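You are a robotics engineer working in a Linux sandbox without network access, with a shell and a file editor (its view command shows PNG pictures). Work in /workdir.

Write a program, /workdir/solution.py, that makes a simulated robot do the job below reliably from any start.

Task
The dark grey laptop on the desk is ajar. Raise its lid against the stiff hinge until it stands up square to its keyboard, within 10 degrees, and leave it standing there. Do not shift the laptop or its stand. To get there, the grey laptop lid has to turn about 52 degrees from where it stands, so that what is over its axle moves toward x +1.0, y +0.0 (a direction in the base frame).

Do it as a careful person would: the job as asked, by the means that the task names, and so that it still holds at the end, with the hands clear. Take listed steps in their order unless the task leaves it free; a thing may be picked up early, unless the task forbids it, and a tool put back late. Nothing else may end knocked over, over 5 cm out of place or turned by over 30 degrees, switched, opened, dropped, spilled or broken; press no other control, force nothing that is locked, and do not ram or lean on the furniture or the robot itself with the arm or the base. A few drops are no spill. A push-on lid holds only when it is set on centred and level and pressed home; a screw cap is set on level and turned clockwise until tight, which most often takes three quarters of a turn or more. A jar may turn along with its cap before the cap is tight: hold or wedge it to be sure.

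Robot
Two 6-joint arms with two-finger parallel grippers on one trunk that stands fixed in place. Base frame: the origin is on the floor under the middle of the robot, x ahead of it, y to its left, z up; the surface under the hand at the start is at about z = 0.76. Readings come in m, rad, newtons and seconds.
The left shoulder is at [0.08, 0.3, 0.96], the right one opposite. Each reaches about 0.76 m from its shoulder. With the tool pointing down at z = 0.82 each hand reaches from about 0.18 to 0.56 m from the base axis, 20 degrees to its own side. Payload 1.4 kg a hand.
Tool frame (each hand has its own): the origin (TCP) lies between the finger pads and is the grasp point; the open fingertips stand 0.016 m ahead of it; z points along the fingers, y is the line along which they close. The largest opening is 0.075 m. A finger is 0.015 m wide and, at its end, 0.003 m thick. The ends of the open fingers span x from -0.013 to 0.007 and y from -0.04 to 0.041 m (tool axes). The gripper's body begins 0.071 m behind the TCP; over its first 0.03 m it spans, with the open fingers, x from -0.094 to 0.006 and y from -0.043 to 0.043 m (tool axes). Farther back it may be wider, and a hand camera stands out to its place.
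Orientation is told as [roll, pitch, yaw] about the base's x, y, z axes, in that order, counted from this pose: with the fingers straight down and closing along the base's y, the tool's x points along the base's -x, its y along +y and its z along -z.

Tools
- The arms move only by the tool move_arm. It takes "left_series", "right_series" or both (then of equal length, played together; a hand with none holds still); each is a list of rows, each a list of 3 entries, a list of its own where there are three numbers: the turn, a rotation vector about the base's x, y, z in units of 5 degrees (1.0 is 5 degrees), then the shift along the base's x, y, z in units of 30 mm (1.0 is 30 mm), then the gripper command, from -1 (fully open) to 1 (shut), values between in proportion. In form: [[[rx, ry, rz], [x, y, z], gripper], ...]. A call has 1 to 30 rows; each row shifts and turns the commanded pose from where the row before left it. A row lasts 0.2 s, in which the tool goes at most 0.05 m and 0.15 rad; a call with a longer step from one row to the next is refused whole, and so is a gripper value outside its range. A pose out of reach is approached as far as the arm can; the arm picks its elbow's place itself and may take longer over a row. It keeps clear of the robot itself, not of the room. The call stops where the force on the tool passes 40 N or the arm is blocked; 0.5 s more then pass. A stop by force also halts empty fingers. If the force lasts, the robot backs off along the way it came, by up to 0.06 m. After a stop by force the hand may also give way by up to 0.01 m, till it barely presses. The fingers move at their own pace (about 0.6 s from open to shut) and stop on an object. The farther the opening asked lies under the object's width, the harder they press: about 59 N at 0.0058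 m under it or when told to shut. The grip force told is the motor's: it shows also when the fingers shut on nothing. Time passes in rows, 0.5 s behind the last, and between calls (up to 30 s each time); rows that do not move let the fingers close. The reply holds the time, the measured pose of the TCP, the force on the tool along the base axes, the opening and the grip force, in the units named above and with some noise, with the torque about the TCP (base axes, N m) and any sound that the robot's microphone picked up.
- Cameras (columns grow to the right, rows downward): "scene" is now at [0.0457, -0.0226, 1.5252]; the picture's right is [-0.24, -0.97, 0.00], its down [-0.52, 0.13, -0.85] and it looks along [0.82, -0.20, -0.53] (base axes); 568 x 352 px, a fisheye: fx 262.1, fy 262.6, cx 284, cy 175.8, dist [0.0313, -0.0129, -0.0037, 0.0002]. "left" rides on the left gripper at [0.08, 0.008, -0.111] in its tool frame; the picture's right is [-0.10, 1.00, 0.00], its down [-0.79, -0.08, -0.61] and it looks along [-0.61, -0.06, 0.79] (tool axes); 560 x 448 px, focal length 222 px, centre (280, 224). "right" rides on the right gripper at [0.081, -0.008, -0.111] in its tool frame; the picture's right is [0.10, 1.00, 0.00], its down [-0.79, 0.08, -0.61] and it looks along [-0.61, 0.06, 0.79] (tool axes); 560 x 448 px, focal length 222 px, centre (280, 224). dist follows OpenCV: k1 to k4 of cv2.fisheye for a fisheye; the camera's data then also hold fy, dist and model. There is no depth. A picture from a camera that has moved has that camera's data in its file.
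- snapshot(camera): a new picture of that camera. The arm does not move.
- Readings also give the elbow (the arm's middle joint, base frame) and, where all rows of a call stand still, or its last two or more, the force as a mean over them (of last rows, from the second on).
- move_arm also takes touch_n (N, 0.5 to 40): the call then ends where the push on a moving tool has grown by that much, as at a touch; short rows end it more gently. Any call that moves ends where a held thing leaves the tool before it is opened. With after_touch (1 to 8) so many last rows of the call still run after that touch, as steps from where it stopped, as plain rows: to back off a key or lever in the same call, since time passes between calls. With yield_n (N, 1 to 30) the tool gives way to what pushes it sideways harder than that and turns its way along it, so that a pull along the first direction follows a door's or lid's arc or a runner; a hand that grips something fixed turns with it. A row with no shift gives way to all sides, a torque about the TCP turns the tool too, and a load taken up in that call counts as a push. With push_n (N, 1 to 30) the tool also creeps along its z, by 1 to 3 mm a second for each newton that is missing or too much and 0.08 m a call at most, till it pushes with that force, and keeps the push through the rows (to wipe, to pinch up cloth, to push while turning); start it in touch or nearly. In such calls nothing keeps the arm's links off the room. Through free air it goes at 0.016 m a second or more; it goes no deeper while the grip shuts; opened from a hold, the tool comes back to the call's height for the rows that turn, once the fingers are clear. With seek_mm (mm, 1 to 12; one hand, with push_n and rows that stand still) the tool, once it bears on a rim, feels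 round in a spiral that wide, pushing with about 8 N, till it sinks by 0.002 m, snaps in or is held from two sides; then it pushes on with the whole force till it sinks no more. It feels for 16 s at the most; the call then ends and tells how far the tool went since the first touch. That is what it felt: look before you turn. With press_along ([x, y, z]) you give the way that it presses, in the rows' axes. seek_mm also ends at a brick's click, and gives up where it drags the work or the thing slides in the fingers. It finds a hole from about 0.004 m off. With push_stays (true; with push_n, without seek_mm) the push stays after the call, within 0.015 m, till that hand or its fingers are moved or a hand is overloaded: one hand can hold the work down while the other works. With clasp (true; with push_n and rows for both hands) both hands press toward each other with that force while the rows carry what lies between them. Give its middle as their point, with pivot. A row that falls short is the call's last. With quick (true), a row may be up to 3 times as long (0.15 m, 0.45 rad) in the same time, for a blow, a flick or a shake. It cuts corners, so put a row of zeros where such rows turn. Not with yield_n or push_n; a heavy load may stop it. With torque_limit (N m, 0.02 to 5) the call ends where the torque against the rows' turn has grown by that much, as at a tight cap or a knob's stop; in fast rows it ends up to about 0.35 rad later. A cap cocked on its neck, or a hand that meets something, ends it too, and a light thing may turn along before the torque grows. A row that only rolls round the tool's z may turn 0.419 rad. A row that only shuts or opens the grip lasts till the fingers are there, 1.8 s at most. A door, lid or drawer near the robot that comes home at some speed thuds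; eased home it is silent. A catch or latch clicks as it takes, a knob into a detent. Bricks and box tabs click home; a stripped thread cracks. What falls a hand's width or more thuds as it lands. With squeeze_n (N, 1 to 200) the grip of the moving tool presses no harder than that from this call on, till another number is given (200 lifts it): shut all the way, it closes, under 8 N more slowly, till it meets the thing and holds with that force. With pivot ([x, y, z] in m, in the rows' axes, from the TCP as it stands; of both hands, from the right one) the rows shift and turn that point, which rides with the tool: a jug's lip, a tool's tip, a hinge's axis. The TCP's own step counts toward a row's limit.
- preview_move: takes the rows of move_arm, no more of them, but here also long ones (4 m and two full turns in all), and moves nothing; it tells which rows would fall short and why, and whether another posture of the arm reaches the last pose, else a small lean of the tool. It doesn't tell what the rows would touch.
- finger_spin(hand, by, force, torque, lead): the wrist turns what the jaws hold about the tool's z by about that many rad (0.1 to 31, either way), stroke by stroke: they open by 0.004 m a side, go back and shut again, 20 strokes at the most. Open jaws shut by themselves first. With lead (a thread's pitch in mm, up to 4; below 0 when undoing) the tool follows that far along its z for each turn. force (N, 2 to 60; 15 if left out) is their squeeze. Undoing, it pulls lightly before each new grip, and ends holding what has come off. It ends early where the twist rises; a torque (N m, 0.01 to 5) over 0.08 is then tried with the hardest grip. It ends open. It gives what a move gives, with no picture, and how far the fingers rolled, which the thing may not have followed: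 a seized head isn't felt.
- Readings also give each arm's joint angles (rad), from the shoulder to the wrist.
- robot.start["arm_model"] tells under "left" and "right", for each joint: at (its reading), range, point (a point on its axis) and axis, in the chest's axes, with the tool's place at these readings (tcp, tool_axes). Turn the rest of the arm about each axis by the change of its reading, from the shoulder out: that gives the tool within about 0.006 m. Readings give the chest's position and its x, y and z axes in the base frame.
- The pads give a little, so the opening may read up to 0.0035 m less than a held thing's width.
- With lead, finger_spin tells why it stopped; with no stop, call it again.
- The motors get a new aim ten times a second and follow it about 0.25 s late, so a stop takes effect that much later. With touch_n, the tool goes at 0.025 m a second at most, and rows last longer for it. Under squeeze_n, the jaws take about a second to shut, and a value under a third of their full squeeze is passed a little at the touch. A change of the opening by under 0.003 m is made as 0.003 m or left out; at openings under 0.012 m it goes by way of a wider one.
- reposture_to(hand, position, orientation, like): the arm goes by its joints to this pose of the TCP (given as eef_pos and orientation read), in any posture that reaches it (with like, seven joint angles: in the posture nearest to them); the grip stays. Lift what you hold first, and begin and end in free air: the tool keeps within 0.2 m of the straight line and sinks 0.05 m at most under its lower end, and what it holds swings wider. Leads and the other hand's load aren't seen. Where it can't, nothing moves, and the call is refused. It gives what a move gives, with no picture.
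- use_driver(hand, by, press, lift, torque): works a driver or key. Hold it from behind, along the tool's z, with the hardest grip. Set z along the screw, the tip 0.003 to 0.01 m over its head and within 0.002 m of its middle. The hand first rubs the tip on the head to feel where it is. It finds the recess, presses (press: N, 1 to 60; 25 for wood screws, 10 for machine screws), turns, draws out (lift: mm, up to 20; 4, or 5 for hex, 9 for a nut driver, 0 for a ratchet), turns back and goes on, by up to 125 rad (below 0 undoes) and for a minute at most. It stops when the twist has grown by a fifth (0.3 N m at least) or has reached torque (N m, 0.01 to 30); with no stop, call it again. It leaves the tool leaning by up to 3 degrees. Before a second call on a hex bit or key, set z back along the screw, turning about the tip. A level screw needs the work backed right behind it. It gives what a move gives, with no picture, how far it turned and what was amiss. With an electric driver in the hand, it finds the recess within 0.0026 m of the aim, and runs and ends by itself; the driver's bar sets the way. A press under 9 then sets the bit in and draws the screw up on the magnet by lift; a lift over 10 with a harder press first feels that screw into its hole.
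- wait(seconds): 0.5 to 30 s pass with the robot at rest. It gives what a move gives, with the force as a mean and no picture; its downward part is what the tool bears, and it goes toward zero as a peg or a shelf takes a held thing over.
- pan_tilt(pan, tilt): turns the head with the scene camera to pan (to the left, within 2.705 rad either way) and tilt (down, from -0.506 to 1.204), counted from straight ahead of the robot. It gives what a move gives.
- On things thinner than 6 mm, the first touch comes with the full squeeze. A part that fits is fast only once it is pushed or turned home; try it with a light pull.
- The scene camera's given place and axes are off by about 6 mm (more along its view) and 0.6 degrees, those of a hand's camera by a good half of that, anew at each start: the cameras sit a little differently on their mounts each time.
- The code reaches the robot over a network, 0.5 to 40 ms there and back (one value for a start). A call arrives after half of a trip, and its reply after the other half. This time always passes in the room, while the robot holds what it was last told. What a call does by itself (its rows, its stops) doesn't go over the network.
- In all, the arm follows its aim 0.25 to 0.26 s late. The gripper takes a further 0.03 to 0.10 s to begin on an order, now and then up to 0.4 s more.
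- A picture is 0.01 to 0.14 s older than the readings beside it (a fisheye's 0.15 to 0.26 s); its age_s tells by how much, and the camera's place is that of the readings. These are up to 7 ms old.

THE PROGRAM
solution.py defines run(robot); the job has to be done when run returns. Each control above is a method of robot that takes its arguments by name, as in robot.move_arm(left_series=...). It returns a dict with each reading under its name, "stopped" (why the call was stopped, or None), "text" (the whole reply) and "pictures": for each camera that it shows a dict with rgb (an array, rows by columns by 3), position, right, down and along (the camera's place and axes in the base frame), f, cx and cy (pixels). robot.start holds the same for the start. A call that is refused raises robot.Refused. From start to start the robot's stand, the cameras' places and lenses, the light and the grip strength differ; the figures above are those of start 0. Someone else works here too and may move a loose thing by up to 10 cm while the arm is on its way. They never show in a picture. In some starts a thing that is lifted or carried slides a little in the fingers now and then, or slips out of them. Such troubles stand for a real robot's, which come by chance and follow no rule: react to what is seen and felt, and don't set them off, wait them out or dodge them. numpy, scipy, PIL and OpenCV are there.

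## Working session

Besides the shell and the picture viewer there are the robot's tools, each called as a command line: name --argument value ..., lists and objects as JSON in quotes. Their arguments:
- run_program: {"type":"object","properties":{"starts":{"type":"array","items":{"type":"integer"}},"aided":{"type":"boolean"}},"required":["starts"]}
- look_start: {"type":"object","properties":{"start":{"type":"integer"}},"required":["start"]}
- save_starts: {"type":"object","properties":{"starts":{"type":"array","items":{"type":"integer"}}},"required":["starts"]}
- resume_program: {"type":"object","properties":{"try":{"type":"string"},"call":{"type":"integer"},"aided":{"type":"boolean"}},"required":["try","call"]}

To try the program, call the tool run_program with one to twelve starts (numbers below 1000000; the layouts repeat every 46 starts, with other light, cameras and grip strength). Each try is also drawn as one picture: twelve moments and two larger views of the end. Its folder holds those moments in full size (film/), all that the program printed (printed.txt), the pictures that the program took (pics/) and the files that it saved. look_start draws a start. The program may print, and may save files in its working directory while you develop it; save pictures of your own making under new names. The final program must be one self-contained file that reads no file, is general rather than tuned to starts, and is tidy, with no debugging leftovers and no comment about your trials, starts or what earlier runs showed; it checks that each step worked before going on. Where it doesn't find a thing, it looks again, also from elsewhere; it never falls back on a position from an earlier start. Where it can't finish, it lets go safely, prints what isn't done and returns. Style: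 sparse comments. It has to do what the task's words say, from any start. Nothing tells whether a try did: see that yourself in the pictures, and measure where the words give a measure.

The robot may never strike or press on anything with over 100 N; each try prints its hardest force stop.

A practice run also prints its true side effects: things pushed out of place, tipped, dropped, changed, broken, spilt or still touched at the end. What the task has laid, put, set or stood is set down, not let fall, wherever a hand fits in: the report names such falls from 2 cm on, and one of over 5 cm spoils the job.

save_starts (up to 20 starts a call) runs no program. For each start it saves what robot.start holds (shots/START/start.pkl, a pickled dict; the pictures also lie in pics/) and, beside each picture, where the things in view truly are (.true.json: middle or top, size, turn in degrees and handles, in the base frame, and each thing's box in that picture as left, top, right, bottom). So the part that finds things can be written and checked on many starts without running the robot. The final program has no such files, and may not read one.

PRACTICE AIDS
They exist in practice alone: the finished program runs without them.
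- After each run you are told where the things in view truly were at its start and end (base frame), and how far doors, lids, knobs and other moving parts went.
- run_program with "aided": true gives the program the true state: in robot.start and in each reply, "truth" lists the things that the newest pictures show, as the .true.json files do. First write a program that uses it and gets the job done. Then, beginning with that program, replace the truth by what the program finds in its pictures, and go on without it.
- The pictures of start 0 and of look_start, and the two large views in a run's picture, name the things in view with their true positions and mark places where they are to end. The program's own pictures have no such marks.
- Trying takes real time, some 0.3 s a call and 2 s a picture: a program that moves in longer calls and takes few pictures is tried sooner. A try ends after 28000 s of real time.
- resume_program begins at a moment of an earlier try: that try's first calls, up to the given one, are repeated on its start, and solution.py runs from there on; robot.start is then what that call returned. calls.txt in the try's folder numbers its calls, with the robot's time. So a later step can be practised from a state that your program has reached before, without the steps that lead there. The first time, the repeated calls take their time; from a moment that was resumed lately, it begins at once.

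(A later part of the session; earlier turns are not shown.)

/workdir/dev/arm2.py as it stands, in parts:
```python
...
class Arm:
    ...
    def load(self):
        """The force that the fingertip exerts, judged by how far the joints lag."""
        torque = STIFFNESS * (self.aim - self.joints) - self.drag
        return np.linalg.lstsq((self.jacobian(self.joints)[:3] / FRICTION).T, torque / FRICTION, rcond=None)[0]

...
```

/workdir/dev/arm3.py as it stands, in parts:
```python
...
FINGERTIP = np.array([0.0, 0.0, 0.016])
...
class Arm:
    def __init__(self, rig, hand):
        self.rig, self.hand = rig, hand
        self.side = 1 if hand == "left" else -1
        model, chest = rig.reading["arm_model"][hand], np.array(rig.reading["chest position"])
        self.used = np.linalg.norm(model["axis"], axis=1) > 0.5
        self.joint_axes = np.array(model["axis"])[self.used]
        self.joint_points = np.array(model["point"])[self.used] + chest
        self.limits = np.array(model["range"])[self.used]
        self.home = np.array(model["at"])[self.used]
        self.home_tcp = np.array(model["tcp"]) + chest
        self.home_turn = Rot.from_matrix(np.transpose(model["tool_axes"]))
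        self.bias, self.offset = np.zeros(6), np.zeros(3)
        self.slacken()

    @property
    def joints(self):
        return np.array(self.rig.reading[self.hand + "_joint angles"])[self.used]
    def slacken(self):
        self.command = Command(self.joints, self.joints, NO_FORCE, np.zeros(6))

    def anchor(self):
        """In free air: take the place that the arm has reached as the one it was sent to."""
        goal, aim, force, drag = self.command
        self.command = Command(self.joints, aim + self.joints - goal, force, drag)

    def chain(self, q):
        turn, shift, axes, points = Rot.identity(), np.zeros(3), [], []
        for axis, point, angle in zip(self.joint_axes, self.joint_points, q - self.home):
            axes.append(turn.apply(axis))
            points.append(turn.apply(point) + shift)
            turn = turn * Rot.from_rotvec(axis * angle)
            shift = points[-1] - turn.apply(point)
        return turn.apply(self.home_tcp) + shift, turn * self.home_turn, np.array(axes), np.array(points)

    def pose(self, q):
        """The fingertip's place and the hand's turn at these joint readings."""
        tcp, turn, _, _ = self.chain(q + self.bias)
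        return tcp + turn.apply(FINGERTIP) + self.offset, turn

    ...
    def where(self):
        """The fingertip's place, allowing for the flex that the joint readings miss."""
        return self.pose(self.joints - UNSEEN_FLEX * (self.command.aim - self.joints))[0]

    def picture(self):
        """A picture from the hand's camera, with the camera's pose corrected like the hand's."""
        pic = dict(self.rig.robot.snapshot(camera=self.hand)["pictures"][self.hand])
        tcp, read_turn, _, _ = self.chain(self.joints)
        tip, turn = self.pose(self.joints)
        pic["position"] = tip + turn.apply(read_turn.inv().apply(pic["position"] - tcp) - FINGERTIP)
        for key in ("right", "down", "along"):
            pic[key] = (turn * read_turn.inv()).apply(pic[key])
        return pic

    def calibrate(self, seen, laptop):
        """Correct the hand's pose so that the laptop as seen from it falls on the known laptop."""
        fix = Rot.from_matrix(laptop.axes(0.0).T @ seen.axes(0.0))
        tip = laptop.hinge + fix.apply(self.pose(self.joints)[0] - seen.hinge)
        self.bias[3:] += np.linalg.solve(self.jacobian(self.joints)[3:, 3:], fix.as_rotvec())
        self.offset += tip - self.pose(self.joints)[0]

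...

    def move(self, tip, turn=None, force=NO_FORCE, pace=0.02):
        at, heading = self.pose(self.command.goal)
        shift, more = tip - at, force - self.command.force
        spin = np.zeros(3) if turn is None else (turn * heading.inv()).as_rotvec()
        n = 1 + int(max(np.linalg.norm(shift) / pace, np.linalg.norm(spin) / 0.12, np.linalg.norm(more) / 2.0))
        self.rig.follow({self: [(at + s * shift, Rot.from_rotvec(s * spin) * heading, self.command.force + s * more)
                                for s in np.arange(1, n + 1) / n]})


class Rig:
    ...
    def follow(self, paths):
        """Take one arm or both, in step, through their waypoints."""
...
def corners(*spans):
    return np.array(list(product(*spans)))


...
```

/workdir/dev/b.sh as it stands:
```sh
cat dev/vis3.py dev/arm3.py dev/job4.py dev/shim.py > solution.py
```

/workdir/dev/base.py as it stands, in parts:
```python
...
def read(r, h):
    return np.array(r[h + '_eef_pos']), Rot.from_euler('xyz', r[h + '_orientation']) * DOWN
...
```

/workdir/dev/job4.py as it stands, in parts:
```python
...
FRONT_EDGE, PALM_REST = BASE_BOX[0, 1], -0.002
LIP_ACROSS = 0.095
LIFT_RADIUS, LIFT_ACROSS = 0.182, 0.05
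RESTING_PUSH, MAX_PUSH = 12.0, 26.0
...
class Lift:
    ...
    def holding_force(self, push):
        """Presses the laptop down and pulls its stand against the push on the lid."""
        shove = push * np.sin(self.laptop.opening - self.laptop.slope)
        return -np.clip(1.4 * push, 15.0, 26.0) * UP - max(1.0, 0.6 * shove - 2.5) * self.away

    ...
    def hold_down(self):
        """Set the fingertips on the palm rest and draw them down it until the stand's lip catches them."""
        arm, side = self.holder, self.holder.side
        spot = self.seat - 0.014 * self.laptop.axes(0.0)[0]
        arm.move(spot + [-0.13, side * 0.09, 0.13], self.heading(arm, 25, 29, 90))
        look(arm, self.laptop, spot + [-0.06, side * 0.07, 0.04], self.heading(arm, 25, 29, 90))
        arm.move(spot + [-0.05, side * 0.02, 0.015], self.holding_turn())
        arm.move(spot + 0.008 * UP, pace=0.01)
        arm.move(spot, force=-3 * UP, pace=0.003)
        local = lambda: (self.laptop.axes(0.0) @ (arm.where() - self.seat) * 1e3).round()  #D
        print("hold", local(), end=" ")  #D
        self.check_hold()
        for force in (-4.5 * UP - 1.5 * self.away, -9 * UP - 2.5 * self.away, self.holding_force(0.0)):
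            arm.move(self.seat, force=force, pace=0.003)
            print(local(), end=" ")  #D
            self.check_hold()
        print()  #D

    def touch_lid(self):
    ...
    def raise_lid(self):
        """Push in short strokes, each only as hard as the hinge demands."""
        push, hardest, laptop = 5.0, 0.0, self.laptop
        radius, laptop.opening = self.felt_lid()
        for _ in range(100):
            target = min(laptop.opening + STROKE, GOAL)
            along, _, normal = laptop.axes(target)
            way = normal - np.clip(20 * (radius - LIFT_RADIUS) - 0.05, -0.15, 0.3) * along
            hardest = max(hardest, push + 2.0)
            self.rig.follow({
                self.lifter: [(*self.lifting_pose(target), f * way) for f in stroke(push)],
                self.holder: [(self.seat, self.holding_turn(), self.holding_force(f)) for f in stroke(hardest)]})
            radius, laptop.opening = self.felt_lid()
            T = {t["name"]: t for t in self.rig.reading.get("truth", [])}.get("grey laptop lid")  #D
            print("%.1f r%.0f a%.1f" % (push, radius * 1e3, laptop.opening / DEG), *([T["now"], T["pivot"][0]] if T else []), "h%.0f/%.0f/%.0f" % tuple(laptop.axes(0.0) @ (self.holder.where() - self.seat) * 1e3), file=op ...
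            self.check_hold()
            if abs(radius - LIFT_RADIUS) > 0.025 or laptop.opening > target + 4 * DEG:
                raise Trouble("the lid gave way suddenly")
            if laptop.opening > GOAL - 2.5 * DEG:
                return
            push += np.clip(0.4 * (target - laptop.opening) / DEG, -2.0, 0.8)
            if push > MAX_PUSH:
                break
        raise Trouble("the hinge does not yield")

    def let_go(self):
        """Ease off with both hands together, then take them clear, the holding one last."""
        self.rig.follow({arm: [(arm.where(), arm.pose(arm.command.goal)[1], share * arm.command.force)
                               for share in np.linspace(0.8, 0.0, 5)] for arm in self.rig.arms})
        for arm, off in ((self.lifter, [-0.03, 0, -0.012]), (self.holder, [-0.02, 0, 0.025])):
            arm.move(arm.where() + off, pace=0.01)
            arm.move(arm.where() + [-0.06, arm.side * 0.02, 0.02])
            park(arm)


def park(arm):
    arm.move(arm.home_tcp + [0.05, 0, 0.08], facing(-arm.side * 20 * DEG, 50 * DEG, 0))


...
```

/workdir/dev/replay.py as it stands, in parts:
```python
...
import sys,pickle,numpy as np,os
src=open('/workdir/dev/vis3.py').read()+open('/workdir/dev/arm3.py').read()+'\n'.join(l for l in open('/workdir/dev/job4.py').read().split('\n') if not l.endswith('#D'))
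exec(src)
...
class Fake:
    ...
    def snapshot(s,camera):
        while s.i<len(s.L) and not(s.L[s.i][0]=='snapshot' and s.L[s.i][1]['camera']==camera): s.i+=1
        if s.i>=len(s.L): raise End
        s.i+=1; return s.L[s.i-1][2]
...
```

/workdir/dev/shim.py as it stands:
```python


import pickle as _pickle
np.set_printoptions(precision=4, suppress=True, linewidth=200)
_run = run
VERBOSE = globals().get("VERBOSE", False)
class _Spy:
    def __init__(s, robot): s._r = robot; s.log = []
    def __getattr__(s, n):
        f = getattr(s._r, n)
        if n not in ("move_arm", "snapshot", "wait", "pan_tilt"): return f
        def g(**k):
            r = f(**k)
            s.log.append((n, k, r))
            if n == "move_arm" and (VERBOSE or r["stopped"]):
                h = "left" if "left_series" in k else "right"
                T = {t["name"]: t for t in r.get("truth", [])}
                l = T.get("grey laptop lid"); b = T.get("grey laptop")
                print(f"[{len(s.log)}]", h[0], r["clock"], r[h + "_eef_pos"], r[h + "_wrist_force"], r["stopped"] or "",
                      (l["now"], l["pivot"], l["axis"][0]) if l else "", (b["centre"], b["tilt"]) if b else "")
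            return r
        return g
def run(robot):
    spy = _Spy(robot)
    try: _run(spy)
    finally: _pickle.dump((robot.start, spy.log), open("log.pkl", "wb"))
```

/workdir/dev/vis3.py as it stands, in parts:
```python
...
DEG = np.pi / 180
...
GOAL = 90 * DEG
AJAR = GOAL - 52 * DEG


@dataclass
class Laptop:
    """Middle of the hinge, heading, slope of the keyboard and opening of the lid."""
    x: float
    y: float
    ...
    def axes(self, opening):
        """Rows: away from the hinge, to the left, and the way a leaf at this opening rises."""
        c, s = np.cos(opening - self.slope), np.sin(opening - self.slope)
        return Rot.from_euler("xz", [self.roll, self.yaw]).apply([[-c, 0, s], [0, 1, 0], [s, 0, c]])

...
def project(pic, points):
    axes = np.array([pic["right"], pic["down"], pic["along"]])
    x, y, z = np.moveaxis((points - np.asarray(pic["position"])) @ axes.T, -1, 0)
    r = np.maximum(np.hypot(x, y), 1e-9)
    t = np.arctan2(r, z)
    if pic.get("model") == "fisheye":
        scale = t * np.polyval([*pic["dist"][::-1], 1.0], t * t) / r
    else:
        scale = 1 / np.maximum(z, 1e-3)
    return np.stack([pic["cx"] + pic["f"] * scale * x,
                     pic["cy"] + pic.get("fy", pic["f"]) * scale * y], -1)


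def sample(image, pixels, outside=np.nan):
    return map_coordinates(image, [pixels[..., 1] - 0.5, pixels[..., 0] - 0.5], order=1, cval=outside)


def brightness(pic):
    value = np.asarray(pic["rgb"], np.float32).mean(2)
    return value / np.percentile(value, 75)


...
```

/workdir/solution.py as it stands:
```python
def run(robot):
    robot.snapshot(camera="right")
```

resume_program --try "027_start6" --call 45

```text
start 6: the program ran to its end; ended at 72 s after 1 calls; force stops 0; side effects: grey laptop stand is still touched; grey laptop is still touched; grey laptop lid is still touched; picture: runs/030_start6/film.png
truly, at the start (base frame, m): grey laptop lid middle [0.718, 0.044, 0.898], turned to 38.0 degrees (shut 0.0, open 100.0); mouse pad middle [0.578, -0.278, 0.762], turned -98.0 degrees; computer mouse middle [0.615, -0.317, 0.781], turned -100.0 degrees; fineliner pen middle [0.671, 0.398, 0.841], turned -145.0 degrees; fineliner pen middle [0.685, 0.386, 0.85], turned -109.0 degrees; fineliner pen middle [0.703, 0.387, 0.841], turned -73.0 degrees; fineliner pen middle [0.686, 0.443, 0.85], turned 107.0 degrees; pen cup middle [0.695, 0.414, 0.807], turned -90.0 degrees; fineliner pen middle [0.725, 0.414, 0.847], turned -1.0 degrees; notepad middle [0.782, 0.29, 0.763], turned -96.0 degrees; grey laptop middle [0.738, 0.043, 0.827], turned -92.0 degrees; laptop stand middle [0.728, 0.044, 0.809], turned -92.0 degrees; laptop charging plug middle [0.831, 0.188, 0.882], turned -92.0 degrees
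truly, at the end (base frame, m): grey laptop lid middle [0.749, 0.043, 0.944], turned to 71.9 degrees (shut 0.0, open 100.0); laptop stand middle [0.728, 0.044, 0.809], turned -92.0 degrees; grey laptop middle [0.739, 0.044, 0.827], turned -92.0 degrees; mouse pad middle [0.578, -0.278, 0.762], turned -98.0 degrees; computer mouse middle [0.615, -0.317, 0.781], turned -100.0 degrees; network cable middle [0.839, -0.309, 0.771]; notepad middle [0.782, 0.29, 0.763], turned -96.0 degrees; fineliner pen middle [0.685, 0.386, 0.85], turned -109.0 degrees; fineliner pen middle [0.703, 0.387, 0.841], turned -73.0 degrees; fineliner pen middle [0.719, 0.396, 0.85], turned -37.0 degrees; fineliner pen middle [0.671, 0.398, 0.841], turned -145.0 degrees; white chair middle [0.453, -0.112, 0.4], turned -98.0 degrees; fineliner pen middle [0.666, 0.414, 0.844], turned 179.0 degrees; fineliner pen middle [0.725, 0.414, 0.847], turned -1.0 degrees
truly, parts that move: grey laptop lid turns from 0 (shut) to 100 (open) degrees: 38 at the start, 37.6 to 71.9 on the way, 71.9 at the end
```

```bash
cd /workdir && ls runs/029*/pics runs/030*/pics runs/028*/pics | head -30; python3 - <<'E'
import cv2,glob,numpy as np
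ims=[]
for d in('029','030','028'):
    f=sorted(glob.glob(f'runs/{d}*/pics/*right.png'))[-1]; im=cv2.imread(f); im=(255*(im/255)**.6).astype(np.uint8)
    ims.append(np.vstack([cv2.resize(im,(420,336)),cv2.resize(im[180:290,225:335],(420,420),interpolation=cv2.INTER_CUBIC)]))
cv2.imwrite('/tmp/m.png',np.hstack(ims))
E
```

```text
runs/029_start6/pics:
024_right.json
024_right.png

runs/030_start6/pics:
061_right.json
061_right.pngls: cannot access 'runs/028*/pics': No such file or directory
Traceback (most recent call last):
  File "<stdin>", line 4, in <module>
IndexError: list index out of range
```

View /tmp/m.png

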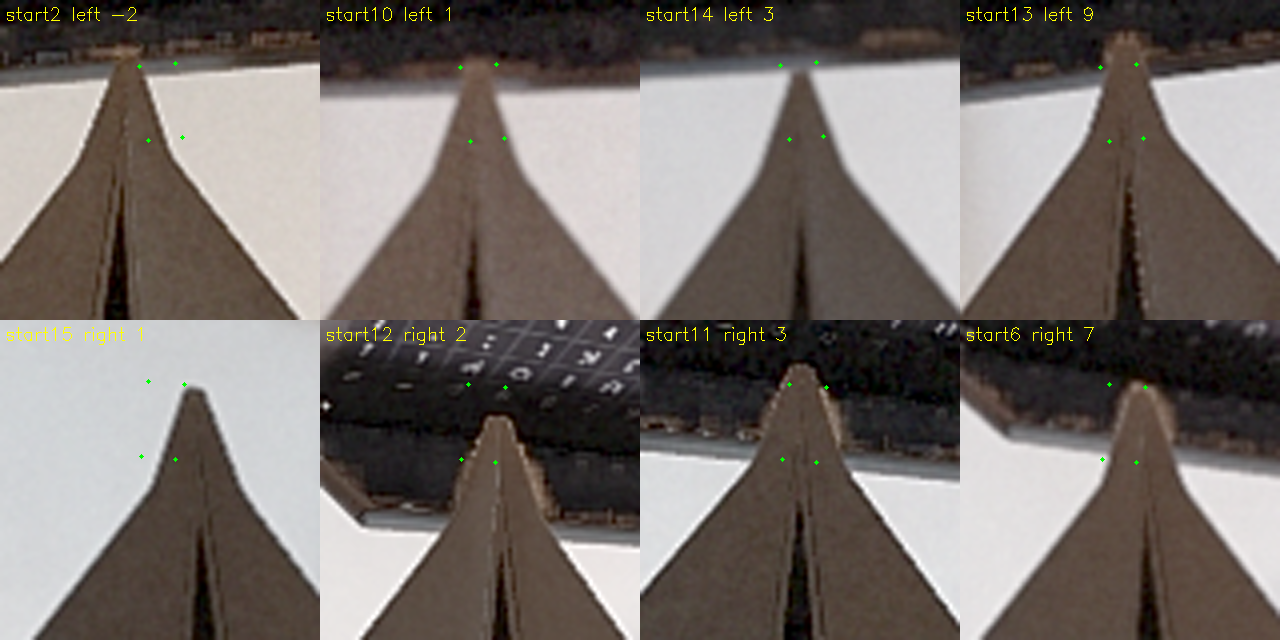

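```bash
cd /workdir && python3 - <<'E'
import cv2,glob,numpy as np
ims=[]
for d in('029','030'):
    f=sorted(glob.glob(f'runs/{d}*/pics/*right.png'))[-1]; im=cv2.imread(f); im=(255*(im/255)**.6).astype(np.uint8)
    ims.append(np.vstack([cv2.resize(im,(500,400)),cv2.resize(im[190:290,220:345],(500,400),interpolation=cv2.INTER_CUBIC)]))
cv2.imwrite('/tmp/m.png',np.hstack(ims))
E
```

```text
(no output)
```

View /tmp/m.png

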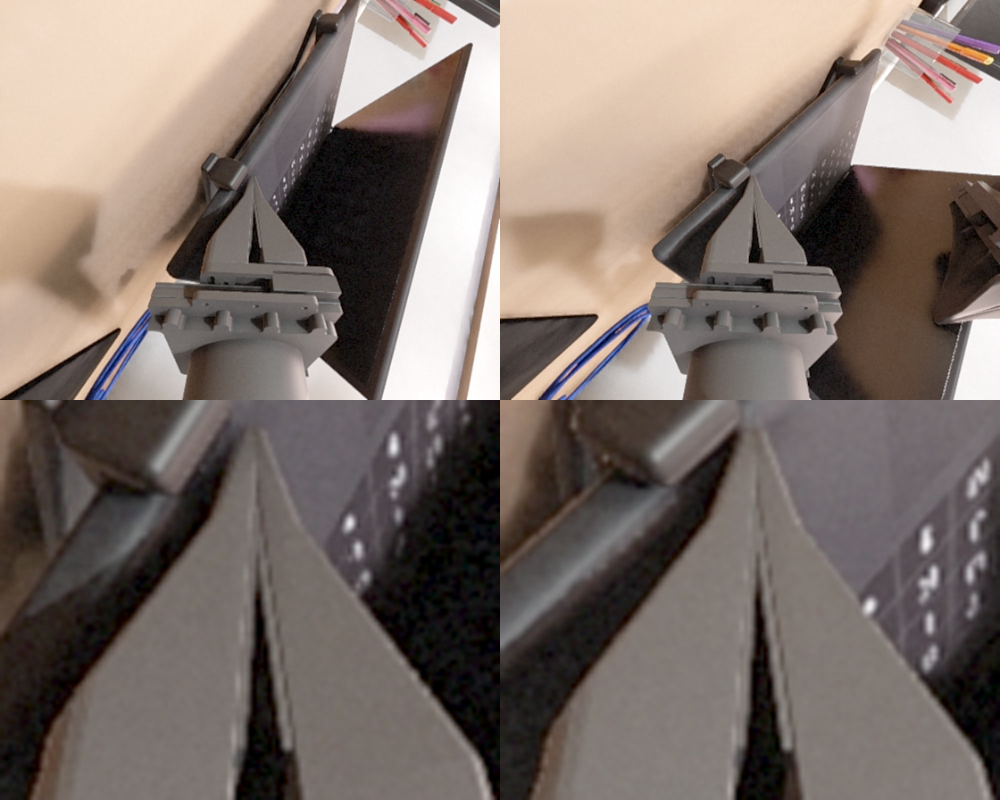

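```bash
cd /workdir && cat > dev/tips2.py <<'E'
import sys,types
src=open('/workdir/dev/replay.py').read().split("args=sys.argv")[0]; exec(src)
for h in('left','right'):
  for s in (6,13,2):
    S=pickle.load(open(f'shots/{s}/start.pkl','rb')); rig=Rig(types.SimpleNamespace(start=S)); arm=rig.arms[h=='right']
    pic=S['pictures'][h]; tcp,turn,_,_=arm.chain(arm.joints)
    P=project(pic,tcp+turn.apply([[x,y,.016] for x in(-.0075,.0075) for y in(-.0405,-.0375,.0375,.0405)])); x,y=175,190
    im=(255*(pic['rgb'][:,:,::-1]/255)**.7).astype(np.uint8); im=cv2.resize(im[y:y+140,x:x+210],(420,280),interpolation=cv2.INTER_CUBIC)
    for p in P: cv2.circle(im,tuple(((p-[x,y])*2).astype(int).tolist()),1,(0,255,0),-1)
    ims.append(im)
cv2.imwrite('/tmp/m.png',np.vstack([np.hstack(ims[i:i+3]) for i in (0,3)]))
E
python3 dev/tips2.py
```

```text
(no output)
```

View /tmp/m.png

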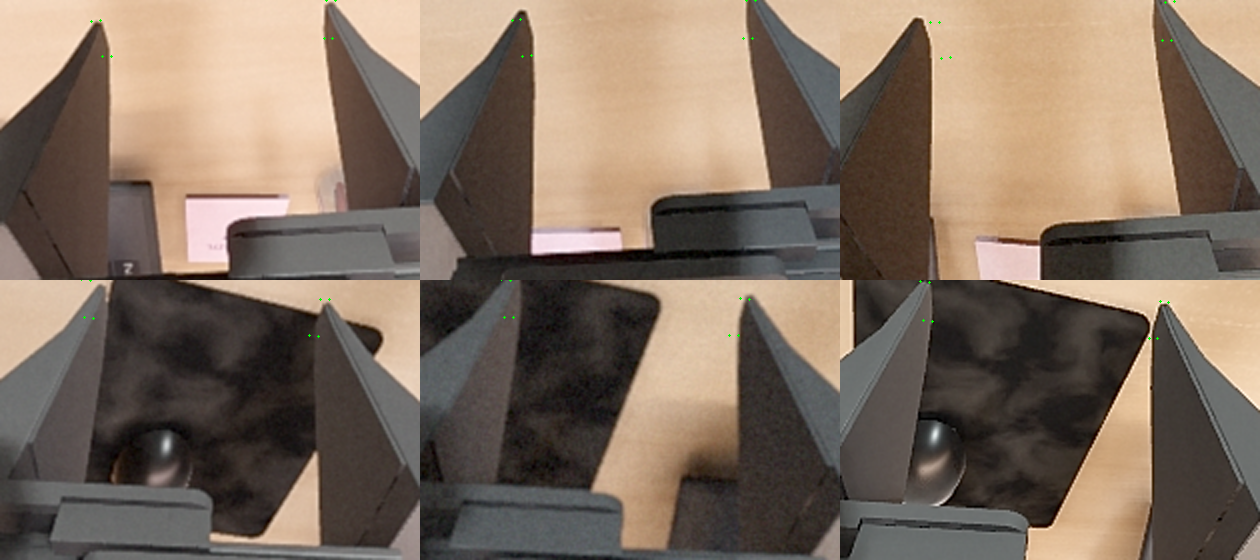

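```bash
cd /workdir && cat > dev/fing.py <<'E'
import sys,types
src=open('/workdir/dev/replay.py').read().split("args=sys.argv")[0]; exec(src)
def toolpic(S,r,h):
    rig=Rig(types.SimpleNamespace(start=S)); arm=rig.arms[h=='right']; rig.reading=r
    pic=dict(r['pictures'][h]); tcp,turn,_,_=arm.chain(arm.joints)
    pic['position']=turn.inv().apply(pic['position']-tcp)
    for k in('right','down','along'): pic[k]=turn.inv().apply(pic[k])
    return pic
if __name__=='__main__':
  D=[]
  for s in range(60):
    S=pickle.load(open(f'shots/{s}/start.pkl','rb')); pic=toolpic(S,S,'left')
    v=cv2.resize(pic['rgb'][170:275,170:390,0].astype(np.float32),None,fx=4,fy=4,interpolation=cv2.INTER_CUBIC); m=(v<.66*np.percentile(v,60)).astype(np.uint8)
    C=sorted(cv2.findContours(m,cv2.RETR_EXTERNAL,cv2.CHAIN_APPROX_NONE)[0],key=cv2.contourArea)[-2:]; C=sorted([(c[:,0]+.5)/4+170 for c in C],key=lambda c:c[:,0].mean())
    A=np.array([[c[c[:,1]<c[:,1].min()+1,0].mean(),c[:,1].min()] for c in C]); D.append((pic,A,C))
  A=np.array([d[1] for d in D]); ok=np.abs(A-np.median(A,0)).max((1,2))<16; print(ok.sum(),A[ok].mean(0),A[ok].std(0))
  ap=least_squares(lambda p:np.concatenate([(project(d[0],np.array([p*[1,-1,1],p]))-d[1]).ravel() for d,o in zip(D,ok) if o]+[[1e5*(p[1]-.0385)]]),np.array([-.0075,.039,.016])).x; print('apex',ap*1e3)
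  O=[];I=[];U=[]
  for (pic,a,C),o in zip(D,ok):
    if not o: continue
    R=least_squares(lambda t:(project(pic,np.array([ap*[1,-1,1],ap])-t)-a).ravel(),np.zeros(3)); t=R.x; O.append([*np.array([pic['right'],pic['down'],pic['along']])@t*1e3,np.abs(R.fun).max()])
    for sg,c,aa in zip((-1,1),C,a):
        c=c[c[:,1]<272]; ray=pic['along']+np.outer((c[:,0]-280)/pic['f'],pic['right'])+np.outer((c[:,1]-224)/pic['f'],pic['down']); e=pic['position']+t
        P=e+ray*((sg*.0375-e[1])/ray[:,1])[:,None]; I+=list(P[(P[:,0]>.003)&(P[:,2]<.014)])
        n=np.array([1,0,-.55]); P=e+ray*((ap-e)@n/(ray@n))[:,None]; P[:,1]*=sg; U+=list(P[P[:,1]>.0385])
  O=np.array(O); print(O.mean(0),O.std(0),np.abs(O).max(0)); np.save('/tmp/O.npy',np.c_[np.flatnonzero(ok),O])
  for N,Q in(('inner',np.array(I)),('outer',np.array(U))):
    print(N)
    for z in np.arange(.014,-.045,-.004):
        q=Q[np.abs(Q[:,2]-z)<.001]*1e3
        if len(q)>20: print(np.median(q,0).round(1),q.std(0).round(1)[:2])
E
python3 dev/fing.py
```

```text
59 [[220.632 201.133]
 [340.45  190.803]] [[3.626 3.138]
 [4.068 3.343]]
apex [ 9.56  38.499 11.558]
[ 0.125 -0.011 -0.156  0.222] [2.193 1.935 4.26  0.149] [ 7.179  4.989 11.297  0.631]
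inner
[ 5.5 37.5 13.6] [ 1.5 18.8]
[ 10.3 -37.5  10. ] [ 0.5 36.8]
[ 12.6 -37.5   6. ] [ 0.3 37.2]
[ 13.7 -37.5   2. ] [ 0.5 37.1]
[ 14.6 -37.5  -2. ] [ 0.6 37.3]
[ 15.3 -37.5  -6. ] [ 0.7 37.2]
[ 16.2 -37.5 -10. ] [ 0.8 37.2]
[ 17.  -37.5 -14. ] [ 1.  37.3]
[ 17.9 -37.5 -18. ] [ 1.  37.3]
[ 18.7 -37.5 -22. ] [ 1.2 37.3]
[ 19.6 -37.5 -26. ] [ 1.3 37.4]
[ 20.7 -37.5 -30. ] [ 1.3 37.4]
[ 22.  -37.5 -34. ] [ 1.2 37.4]
[ 23.4 -37.5 -38. ] [ 1.3 37.4]
[ 24.7 -37.5 -42. ] [ 2.  37.5]
outer
[ 8.7 40.4 10. ] [0.3 0.5]
[ 6.5 43.   6. ] [0.3 0.6]
[ 4.3 45.6  2. ] [0.3 0.8]
[ 2.1 48.2 -2. ] [0.3 1.1]
[-0.1 51.6 -6. ] [0.3 1.4]
[ -2.3  55.8 -10. ] [0.3 1.7]
[ -4.5  59.9 -14. ] [0.3 2.1]
[ -6.7  62.8 -18. ] [0.3 3.2]
[ -8.9  63.4 -22. ] [0.3 4.4]
[-11.1  61.1 -26. ] [0.3 4.6]
[-13.3  57.7 -30. ] [0.3 3.7]
[-15.4  57.5 -33.8] [0.3 2.9]
[-17.7  56.2 -38. ] [0.3 1.7]
```

```bash
cd /workdir && sed -i 's/1e5\*(p\[1\]-.0385)/1e5*(p[1]-.0395)/; s/I+=list(P\[(P\[:,0\]>.003)&(P\[:,2\]<.014)\])/P[:,1]*=sg; I+=list(P[(P[:,0]<-.003)])/; s/n=np.array(\[1,0,-.55\])/n=np.array([1,0,0.05])/; s/U+=list(P\[P\[:,1\]>.0385\])/U+=list(P[P[:,1]>.0395])/' dev/fing.py && python3 dev/fing.py
```

```text
59 [[220.632 201.133]
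 [340.45  190.803]] [[3.626 3.138]
 [4.068 3.343]]
apex [ 7.722 39.499 14.682]
[ 0.312 -0.014 -0.252  0.222] [2.25  1.984 4.364 0.149] [ 7.547  5.09  11.618  0.631]
inner
[-3.7 37.5 13.5] [18.  0.]
[-4.7 37.5  9.9] [3.4 0. ]
[-8.3 37.5  6. ] [2.8 0. ]
[-11.9  37.5   2. ] [2.5 0. ]
[-15.1  37.5  -2. ] [2. 0.]
[-17.7  37.5  -6. ] [1.7 0. ]
[-20.2  37.5 -10. ] [1.5 0. ]
[-22.8  37.5 -14. ] [1.5 0. ]
[-24.7  37.5 -17.9] [1.6 0. ]
[-25.9  37.5 -21.8] [1.5 0. ]
[-27.2  37.5 -25.7] [1.2 0. ]
outer
[ 7.7 40.2 14.2] [0.  0.4]
[ 8.  41.1 10. ] [0.  0.2]
[ 8.2 41.6  6. ] [0.  0.2]
[ 8.4 42.2  2. ] [0.  0.2]
[ 8.6 42.7 -2. ] [0.  0.2]
[ 8.8 43.2 -6. ] [0.  0.3]
[  9.   43.8 -10. ] [0.  0.3]
[  9.2  44.5 -14. ] [0.  0.3]
[  9.4  45.7 -18. ] [0.  0.4]
[  9.6  47.2 -22. ] [0.  0.5]
[  9.8  48.6 -26. ] [0.  0.6]
[ 10.   50.1 -30. ] [0.  0.8]
[ 10.2  51.2 -34. ] [0.  1.6]
[ 10.4  51.2 -38. ] [0.  2.6]
[ 10.6  49.3 -42. ] [0. 3.]
```

```bash
cd /workdir && cat >> dev/vis3.py <<'E'


def locate_camera(pic, opening):
    """Where a hand's camera truly sits, from the open fingers in its picture; all in tool axes."""
    finger = FINGER_OUTLINE + [0, opening / 2, 0]
    ends = np.array([finger, finger * [1, -1, 1]])
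    points = np.linspace(ends[:, :-1], ends[:, 1:], 10)[1:-1]
    normals = np.diff(project(pic, ends), axis=1)[..., ::-1] * [1, -1]
    normals /= np.linalg.norm(normals, axis=-1, keepdims=True)
    shifts = corners(*[np.arange(-n, n + 1) * 0.001 for n in (11, 11, 18)]) @ [pic[key] for key in CAMERA_AXES]
    pixels = project(pic, points - shifts[:, None, None, None])
    value = np.log(cv2.GaussianBlur(brightness(pic), (0, 0), 0.7) + 0.1)
    step = sample(value, pixels + normals, 0.0) - sample(value, pixels - normals, 0.0)
    score = np.sqrt(np.abs(step)).mean((1, 3)).prod(1)
    return pic["position"] + shifts[score.argmax()]
E
python3 - <<'E'
p='/workdir/dev/vis3.py'; s=open(p).read()
s=s.replace('''AJAR = GOAL - 52 * DEG
''','''AJAR = GOAL - 52 * DEG

# A shut finger's outline as the hand's camera sees it, in tool axes.
FINGER_OUTLINE = 0.001 * np.array([[-24, 0, -16], [-12, 0, 2], [7, 0.7, 14], [8, 3.1, 14.5],
                                   [9, 6.7, -14], [10, 12.5, -30]])
CAMERA_AXES = ("right", "down", "along")
''').replace('''np.array([pic["right"], pic["down"], pic["along"]])''','''np.array([pic[key] for key in CAMERA_AXES])''')
open(p,'w').write(s)
E
cat > dev/tmount.py <<'E'
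import time
exec(open('/workdir/dev/fing.py').read().split("if __name__")[0])
O={int(r[0]):r[1:4] for r in np.load('/tmp/O.npy')}; E=[];R=[]; t=time.time()
for s in range(60):
  S=pickle.load(open(f'shots/{s}/start.pkl','rb'))
  for h in('left','right'):
    pic=toolpic(S,S,h); p=locate_camera(pic,S[h+'_grip_width']); d=np.array([pic[k] for k in CAMERA_AXES])@(p-pic['position'])*1e3
    if h=='left' and s in O: E.append(d-O[s])
    if h=='right':
        R.append(d); pic['position']=p; f=FINGER_OUTLINE+[0,.0375,0]
        im=(255*(pic['rgb'][175:285,175:385,::-1]/255)**.7).astype(np.uint8).copy()
        for q in project(pic,np.vstack([f,f*[1,-1,1]]))-175: cv2.circle(im,tuple(q.astype(int).tolist()),1,(0,255,0),-1)
        ims.append(im)
for X in(np.array(E),np.array(R)): print(X.mean(0),X.std(0),np.abs(X).max(0))
print((time.time()-t)/120,S['left_grip_width'])
cv2.imwrite('/tmp/m.png',np.vstack([np.hstack(ims[i:i+6]) for i in range(0,60,6)]))
E
python3 dev/tmount.py
```

```text
[-0.007  0.319 -1.138] [0.322 0.344 0.702] [0.835 0.962 2.477]
[-1.15   0.9   -5.483] [1.878 2.468 3.744] [ 6.001  7.    13.   ]
0.22982136209805806 0.0749
```

View /tmp/m.png

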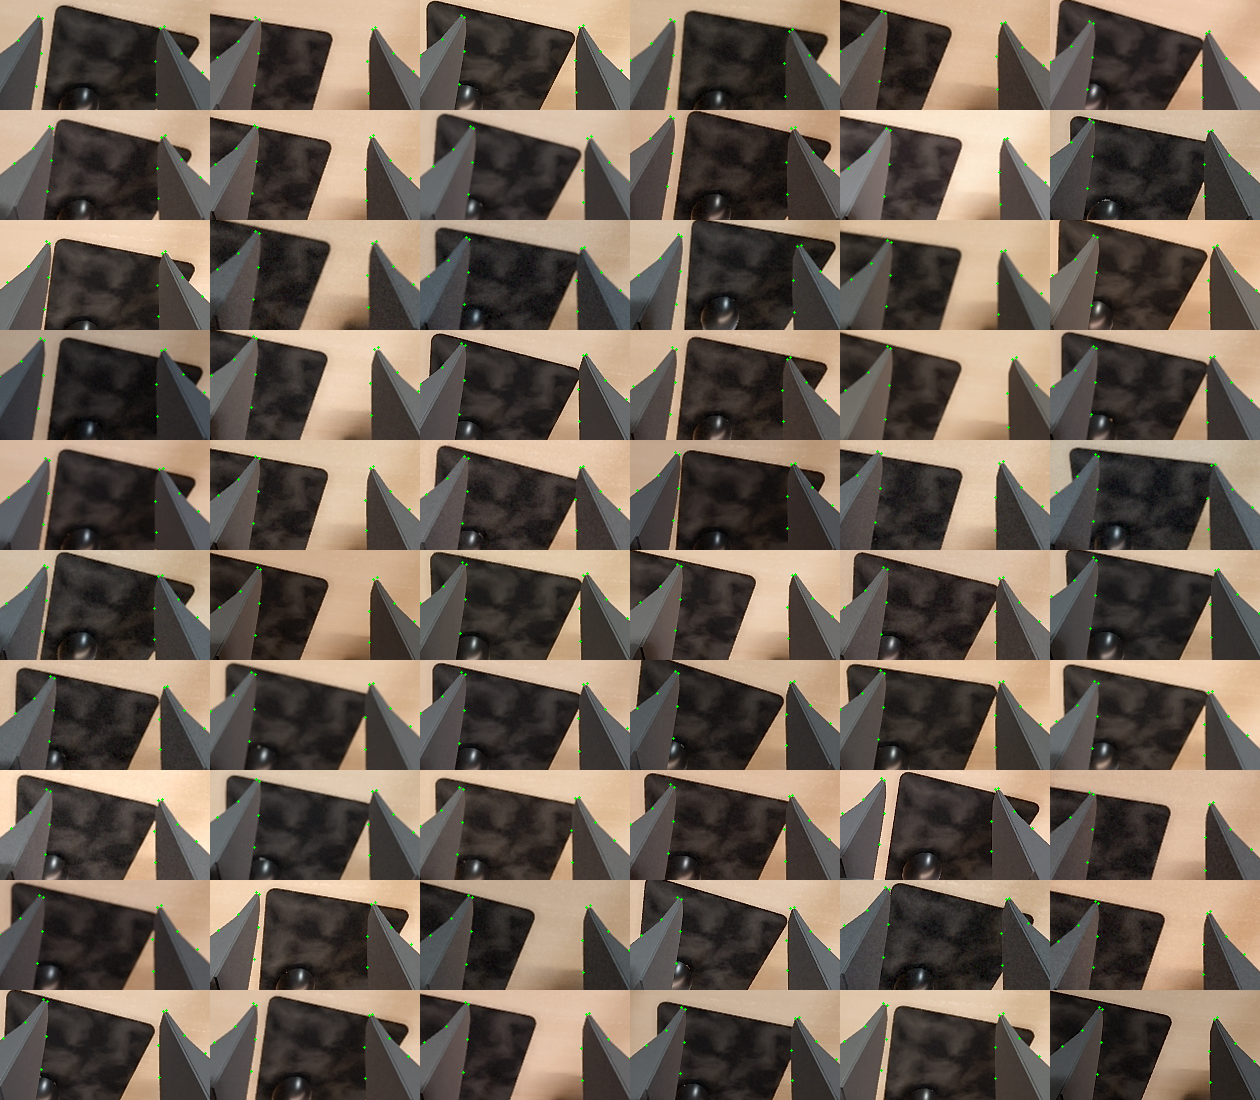

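```bash
cd /workdir && cat > dev/tmount2.py <<'E'
import glob
exec(open('/workdir/dev/fing.py').read().split("if __name__")[0])
def offs(pic,opening):
    """mean outward offset (px) of the strongest edge for each outer segment, both fingers"""
    out=[]
    for sg in(1,-1):
        f=(FINGER_OUTLINE+[0,opening/2,0])*[1,sg,1]; o=[]
        for a,b in((f[3],f[4]),(f[4],f[5])):
            P=np.linspace(a,b,20)[4:-2]; ys=np.arange(-2,2.01,.05)*1e-3; v=brightness(pic)
            g=[np.abs(sample(v,project(pic,P+[0,sg*(y+5e-4),0]))-sample(v,project(pic,P+[0,sg*(y-5e-4),0]))).mean() for y in ys]; o.append(ys[np.argmax(g)]*1e3)
        out.append(o)
    return np.mean(out,0).round(2),(np.diff(out,axis=0).mean()/2).round(2)
for d in sorted(glob.glob('runs/02[67]*')):
    S,L=pickle.load(open(d+'/log.pkl','rb'))
    for h in('left','right'):
        pic=toolpic(S,S,h); p=locate_camera(pic,.075); pic['position']=p; a=offs(pic,.075); last=S
        for n,k,r in L:
            if n=='move_arm': last=r
            if n=='snapshot' and k['camera']==h: q=dict(pic,rgb=r['pictures'][h]['rgb']); e=Rig(types.SimpleNamespace(start=S)); e.reading=last; arm=e.arms[h=='right']; dev=(arm.chain(arm.joints)[0]-last[h+'_eef_pos'])*1e3
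        print(d[9:],h[0],(p*1e3).round(1),'open',*a,'shut',*offs(q,0),'chain',dev.round(1))
E
python3 dev/tmount2.py
```

```text
start10 l [  80.6    8.  -109.7] open [ 0.05 -0.02] 0.26 shut [-1.12 -0.67] 0.1 chain [-0.1 -0.2 -0.2]
start10 r [  84.3   -9.7 -113.1] open [0.45 0.35] 0.5 shut [-0.62 -0.3 ] 0.29 chain [ 0.2 -0.2 -0.1]
start2 l [  79.4   11.1 -111.9] open [0.33 0.4 ] 0.21 shut [-0.65 -0.32] 0.36 chain [-0.3  0.1 -0.4]
start2 r [  82.4   -6.4 -113. ] open [ 0.38 -0.07] 0.63 shut [-0.87 -0.62] 0.18 chain [-0.1 -0.7 -0.8]
start6 l [  84.6    7.2 -116.9] open [ 0.15 -0.02] -0.09 shut [-0.47 -0.32] -0.05 chain [-0.2  0.8 -0.1]
start6 r [  87.4  -10.1 -120.6] open [0.7  0.55] -0.23 shut [-0.75 -0.5 ] -0.03 chain [0.1 0.6 0.3]
start11 l [  85.7    6.4 -114.8] open [0.28 0.58] -0.07 shut [-0.42  0.05] 0.36 chain [0.2 0.6 0. ]
start11 r [  79.9   -5.4 -115.1] open [0.35 0.05] 0.08 shut [-0.82 -0.62] -0.03 chain [ 0.3 -0.3 -0.2]
start12 l [  84.8    3.7 -112.9] open [0.2  0.48] 0.31 shut [-0.4   0.23] 0.54 chain [-0.1 -0.3  0.4]
start12 r [  87.4   -8.9 -113. ] open [0.28 0.23] -0.43 shut [-1.05 -0.7 ] -0.25 chain [-0.1  0.  -0.2]
start13 l [  82.7    5.9 -120.3] open [0.25 0.05] -0.33 shut [-0.87 -0.8 ] -0.31 chain [-0.1 -0.4  0. ]
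start13 r [  81.6   -8.6 -116.4] open [0.43 0.28] 0.3 shut [-0.62 -0.32] -0.25 chain [ 0.1 -0.3 -0.3]
start14 l [  82.8    5.9 -111.1] open [0.35 0.73] 0.51 shut [-0.87 -0.15] 0.59 chain [-0.1 -0.  -0.5]
start14 r [  85.4   -8.3 -115.1] open [ 0.13 -0.05] 0.86 shut [-0.6  -0.27] 0.16 chain [-0.  -0.4 -0.2]
start15 l [  79.6    6.  -113.5] open [0.08 0.  ] -0.36 shut [-0.6 -0.5] -0.05 chain [ 0.1 -0.1  0.4]
start15 r [  81.5  -10.9 -111.4] open [0.28 0.03] 0.2 shut [-0.85 -0.52] 0.39 chain [ 0.8 -0.3  0.6]
start6 l [  84.6    7.2 -116.9] open [ 0.15 -0.02] -0.09 shut [-0.55 -0.37] 0.01 chain [-0.  -0.1 -0.2]
start6 r [  87.4  -10.1 -120.6] open [0.7  0.55] -0.23 shut [-0.72 -0.55] -0.01 chain [-0.4 -0.4 -0.2]
```

```bash
cd /workdir && python3 - <<'E'
p='/workdir/dev/vis3.py'; s=open(p).read()
a=s.index("FINGER_OUTLINE = "); b=s.index("CAMERA_AXES = ")
s=s[:a]+'''FINGER_OUTLINE = 0.001 * np.array([[-26, 0, -14], [-14, 0, 4], [7, 0, 14], [8, 2.5, 14.5], [9, 6, -14], [10, 12, -30]])
'''+s[b:]
open(p,'w').write(s)

p='/workdir/dev/arm3.py'; s=open(p).read()
s=s.replace('''        self.slacken()

    @property''','''        self.slacken()
        self.camera = self.mounting(rig.reading["pictures"][hand])

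    @property''')
a=s.index("    def anchor(self):"); b=s.index("    def chain(self")
s=s[:a]+s[b:]
a=s.index("    def picture(self):"); b=s.index("    def calibrate(")
s=s[:a]+'''    def mounting(self, pic):
        """The camera's place and axes in the tool's frame."""
        tcp, turn, _, _ = self.chain(self.joints)
        camera = {key: turn.inv().apply(pic[key]) for key in CAMERA_AXES}
        camera["position"] = turn.inv().apply(pic["position"] - tcp)
        camera["position"] = locate_camera({**pic, **camera}, self.rig.reading[self.hand + "_grip_width"])
        return camera

    def picture(self):
        """A picture from the hand's camera, with the camera's pose corrected like the hand's."""
        pic = self.rig.robot.snapshot(camera=self.hand)["pictures"][self.hand]
        tip, turn = self.pose(self.joints)
        return {**pic, **{key: turn.apply(self.camera[key]) for key in CAMERA_AXES},
                "position": tip + turn.apply(self.camera["position"] - FINGERTIP)}

'''+s[b:]
open(p,'w').write(s)

p='/workdir/dev/job4.py'; s=open(p).read()
s=s.replace("LIP_ACROSS = 0.095","LIP_ACROSS = 0.105")
a=s.index("    def let_go(self):"); b=s.index("def park(")
s=s[:a]+'''    def let_go(self):
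        """Ease off and draw back in one motion, the holding hand last."""
        self.rig.follow({self.lifter: self.lifter.retreat([-0.03, 0, -0.012], 0.4),
                         self.holder: self.holder.retreat([-0.01, 0, 0.02], 0.7)})
        for arm in (self.lifter, self.holder):
            arm.move(arm.where() + [-0.07, arm.side * 0.02, 0.02])
            park(arm)


'''+s[b:]
s=s.replace("push, hardest, laptop = 5.0, 0.0, self.laptop","push, hardest, laptop = 5.0, RESTING_PUSH + 2.0, self.laptop")
s=s.replace("self.holding_force(0.0)","self.holding_force(RESTING_PUSH)")
s=s.replace('''        print()  #D
''','''        print(); self.rig.robot.snapshot(camera=arm.hand)  #D
''')
s=s.replace('''            if laptop.opening > GOAL - 2.5 * DEG:
''','''            if laptop.opening > GOAL - 2.5 * DEG:
                self.rig.robot.snapshot(camera=self.holder.hand)  #D
''')
open(p,'w').write(s)
p='/workdir/dev/arm3.py'; s=open(p).read()
s=s.replace('''    def move(self, tip''','''    def retreat(self, shift, easing):
        """Waypoints that take off the load over the first share of the way, then shift the hand."""
        tip, turn = self.where(), self.pose(self.command.goal)[1]
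        return [(tip + max(s - easing, 0) / (1 - easing) * np.array(shift), turn,
                 max(1 - s / easing, 0) * self.command.force) for s in np.linspace(0.1, 1, 10)]

    def move(self, tip''')
open(p,'w').write(s)
E
python3 dev/tmount.py; python3 dev/tmount2.py | cut -c1-90 | head -6; sh dev/b.sh
```

```text
[ 0.078 -0.02   1.472] [0.333 0.284 0.602] [0.835 0.62  2.722]
[-1.183  0.5   -2.733] [1.875 2.48  3.885] [ 6.001  6.    11.   ]
0.6751270433266957 0.0749
start10 l [  79.5    7.9 -106.7] open [0.35 0.63] 0.26 shut [-0.3  0.5] 0.1 chain [-0.1 -0
start10 r [  83.1   -9.6 -111.5] open [0.3 0.2] 0.6 shut [-0.05  0.18] 0.31 chain [ 0.2 -0
start2 l [  78.2   11.  -110.3] open [0.25 0.18] 0.14 shut [-0.07  0.13] 0.28 chain [-0.3 
start2 r [  81.2   -6.3 -111.4] open [ 0.18 -0.25] 0.56 shut [-0.37 -0.17] 0.15 chain [-0.
start6 l [  83.     7.  -113.2] open [0.13 0.28] -0.05 shut [0.3  0.78] -0.01 chain [-0.2 
start6 r [  86.2  -10.  -119. ] open [0.63 0.4 ] -0.19 shut [-0.15 -0.05] 0.03 chain [0.1 
```

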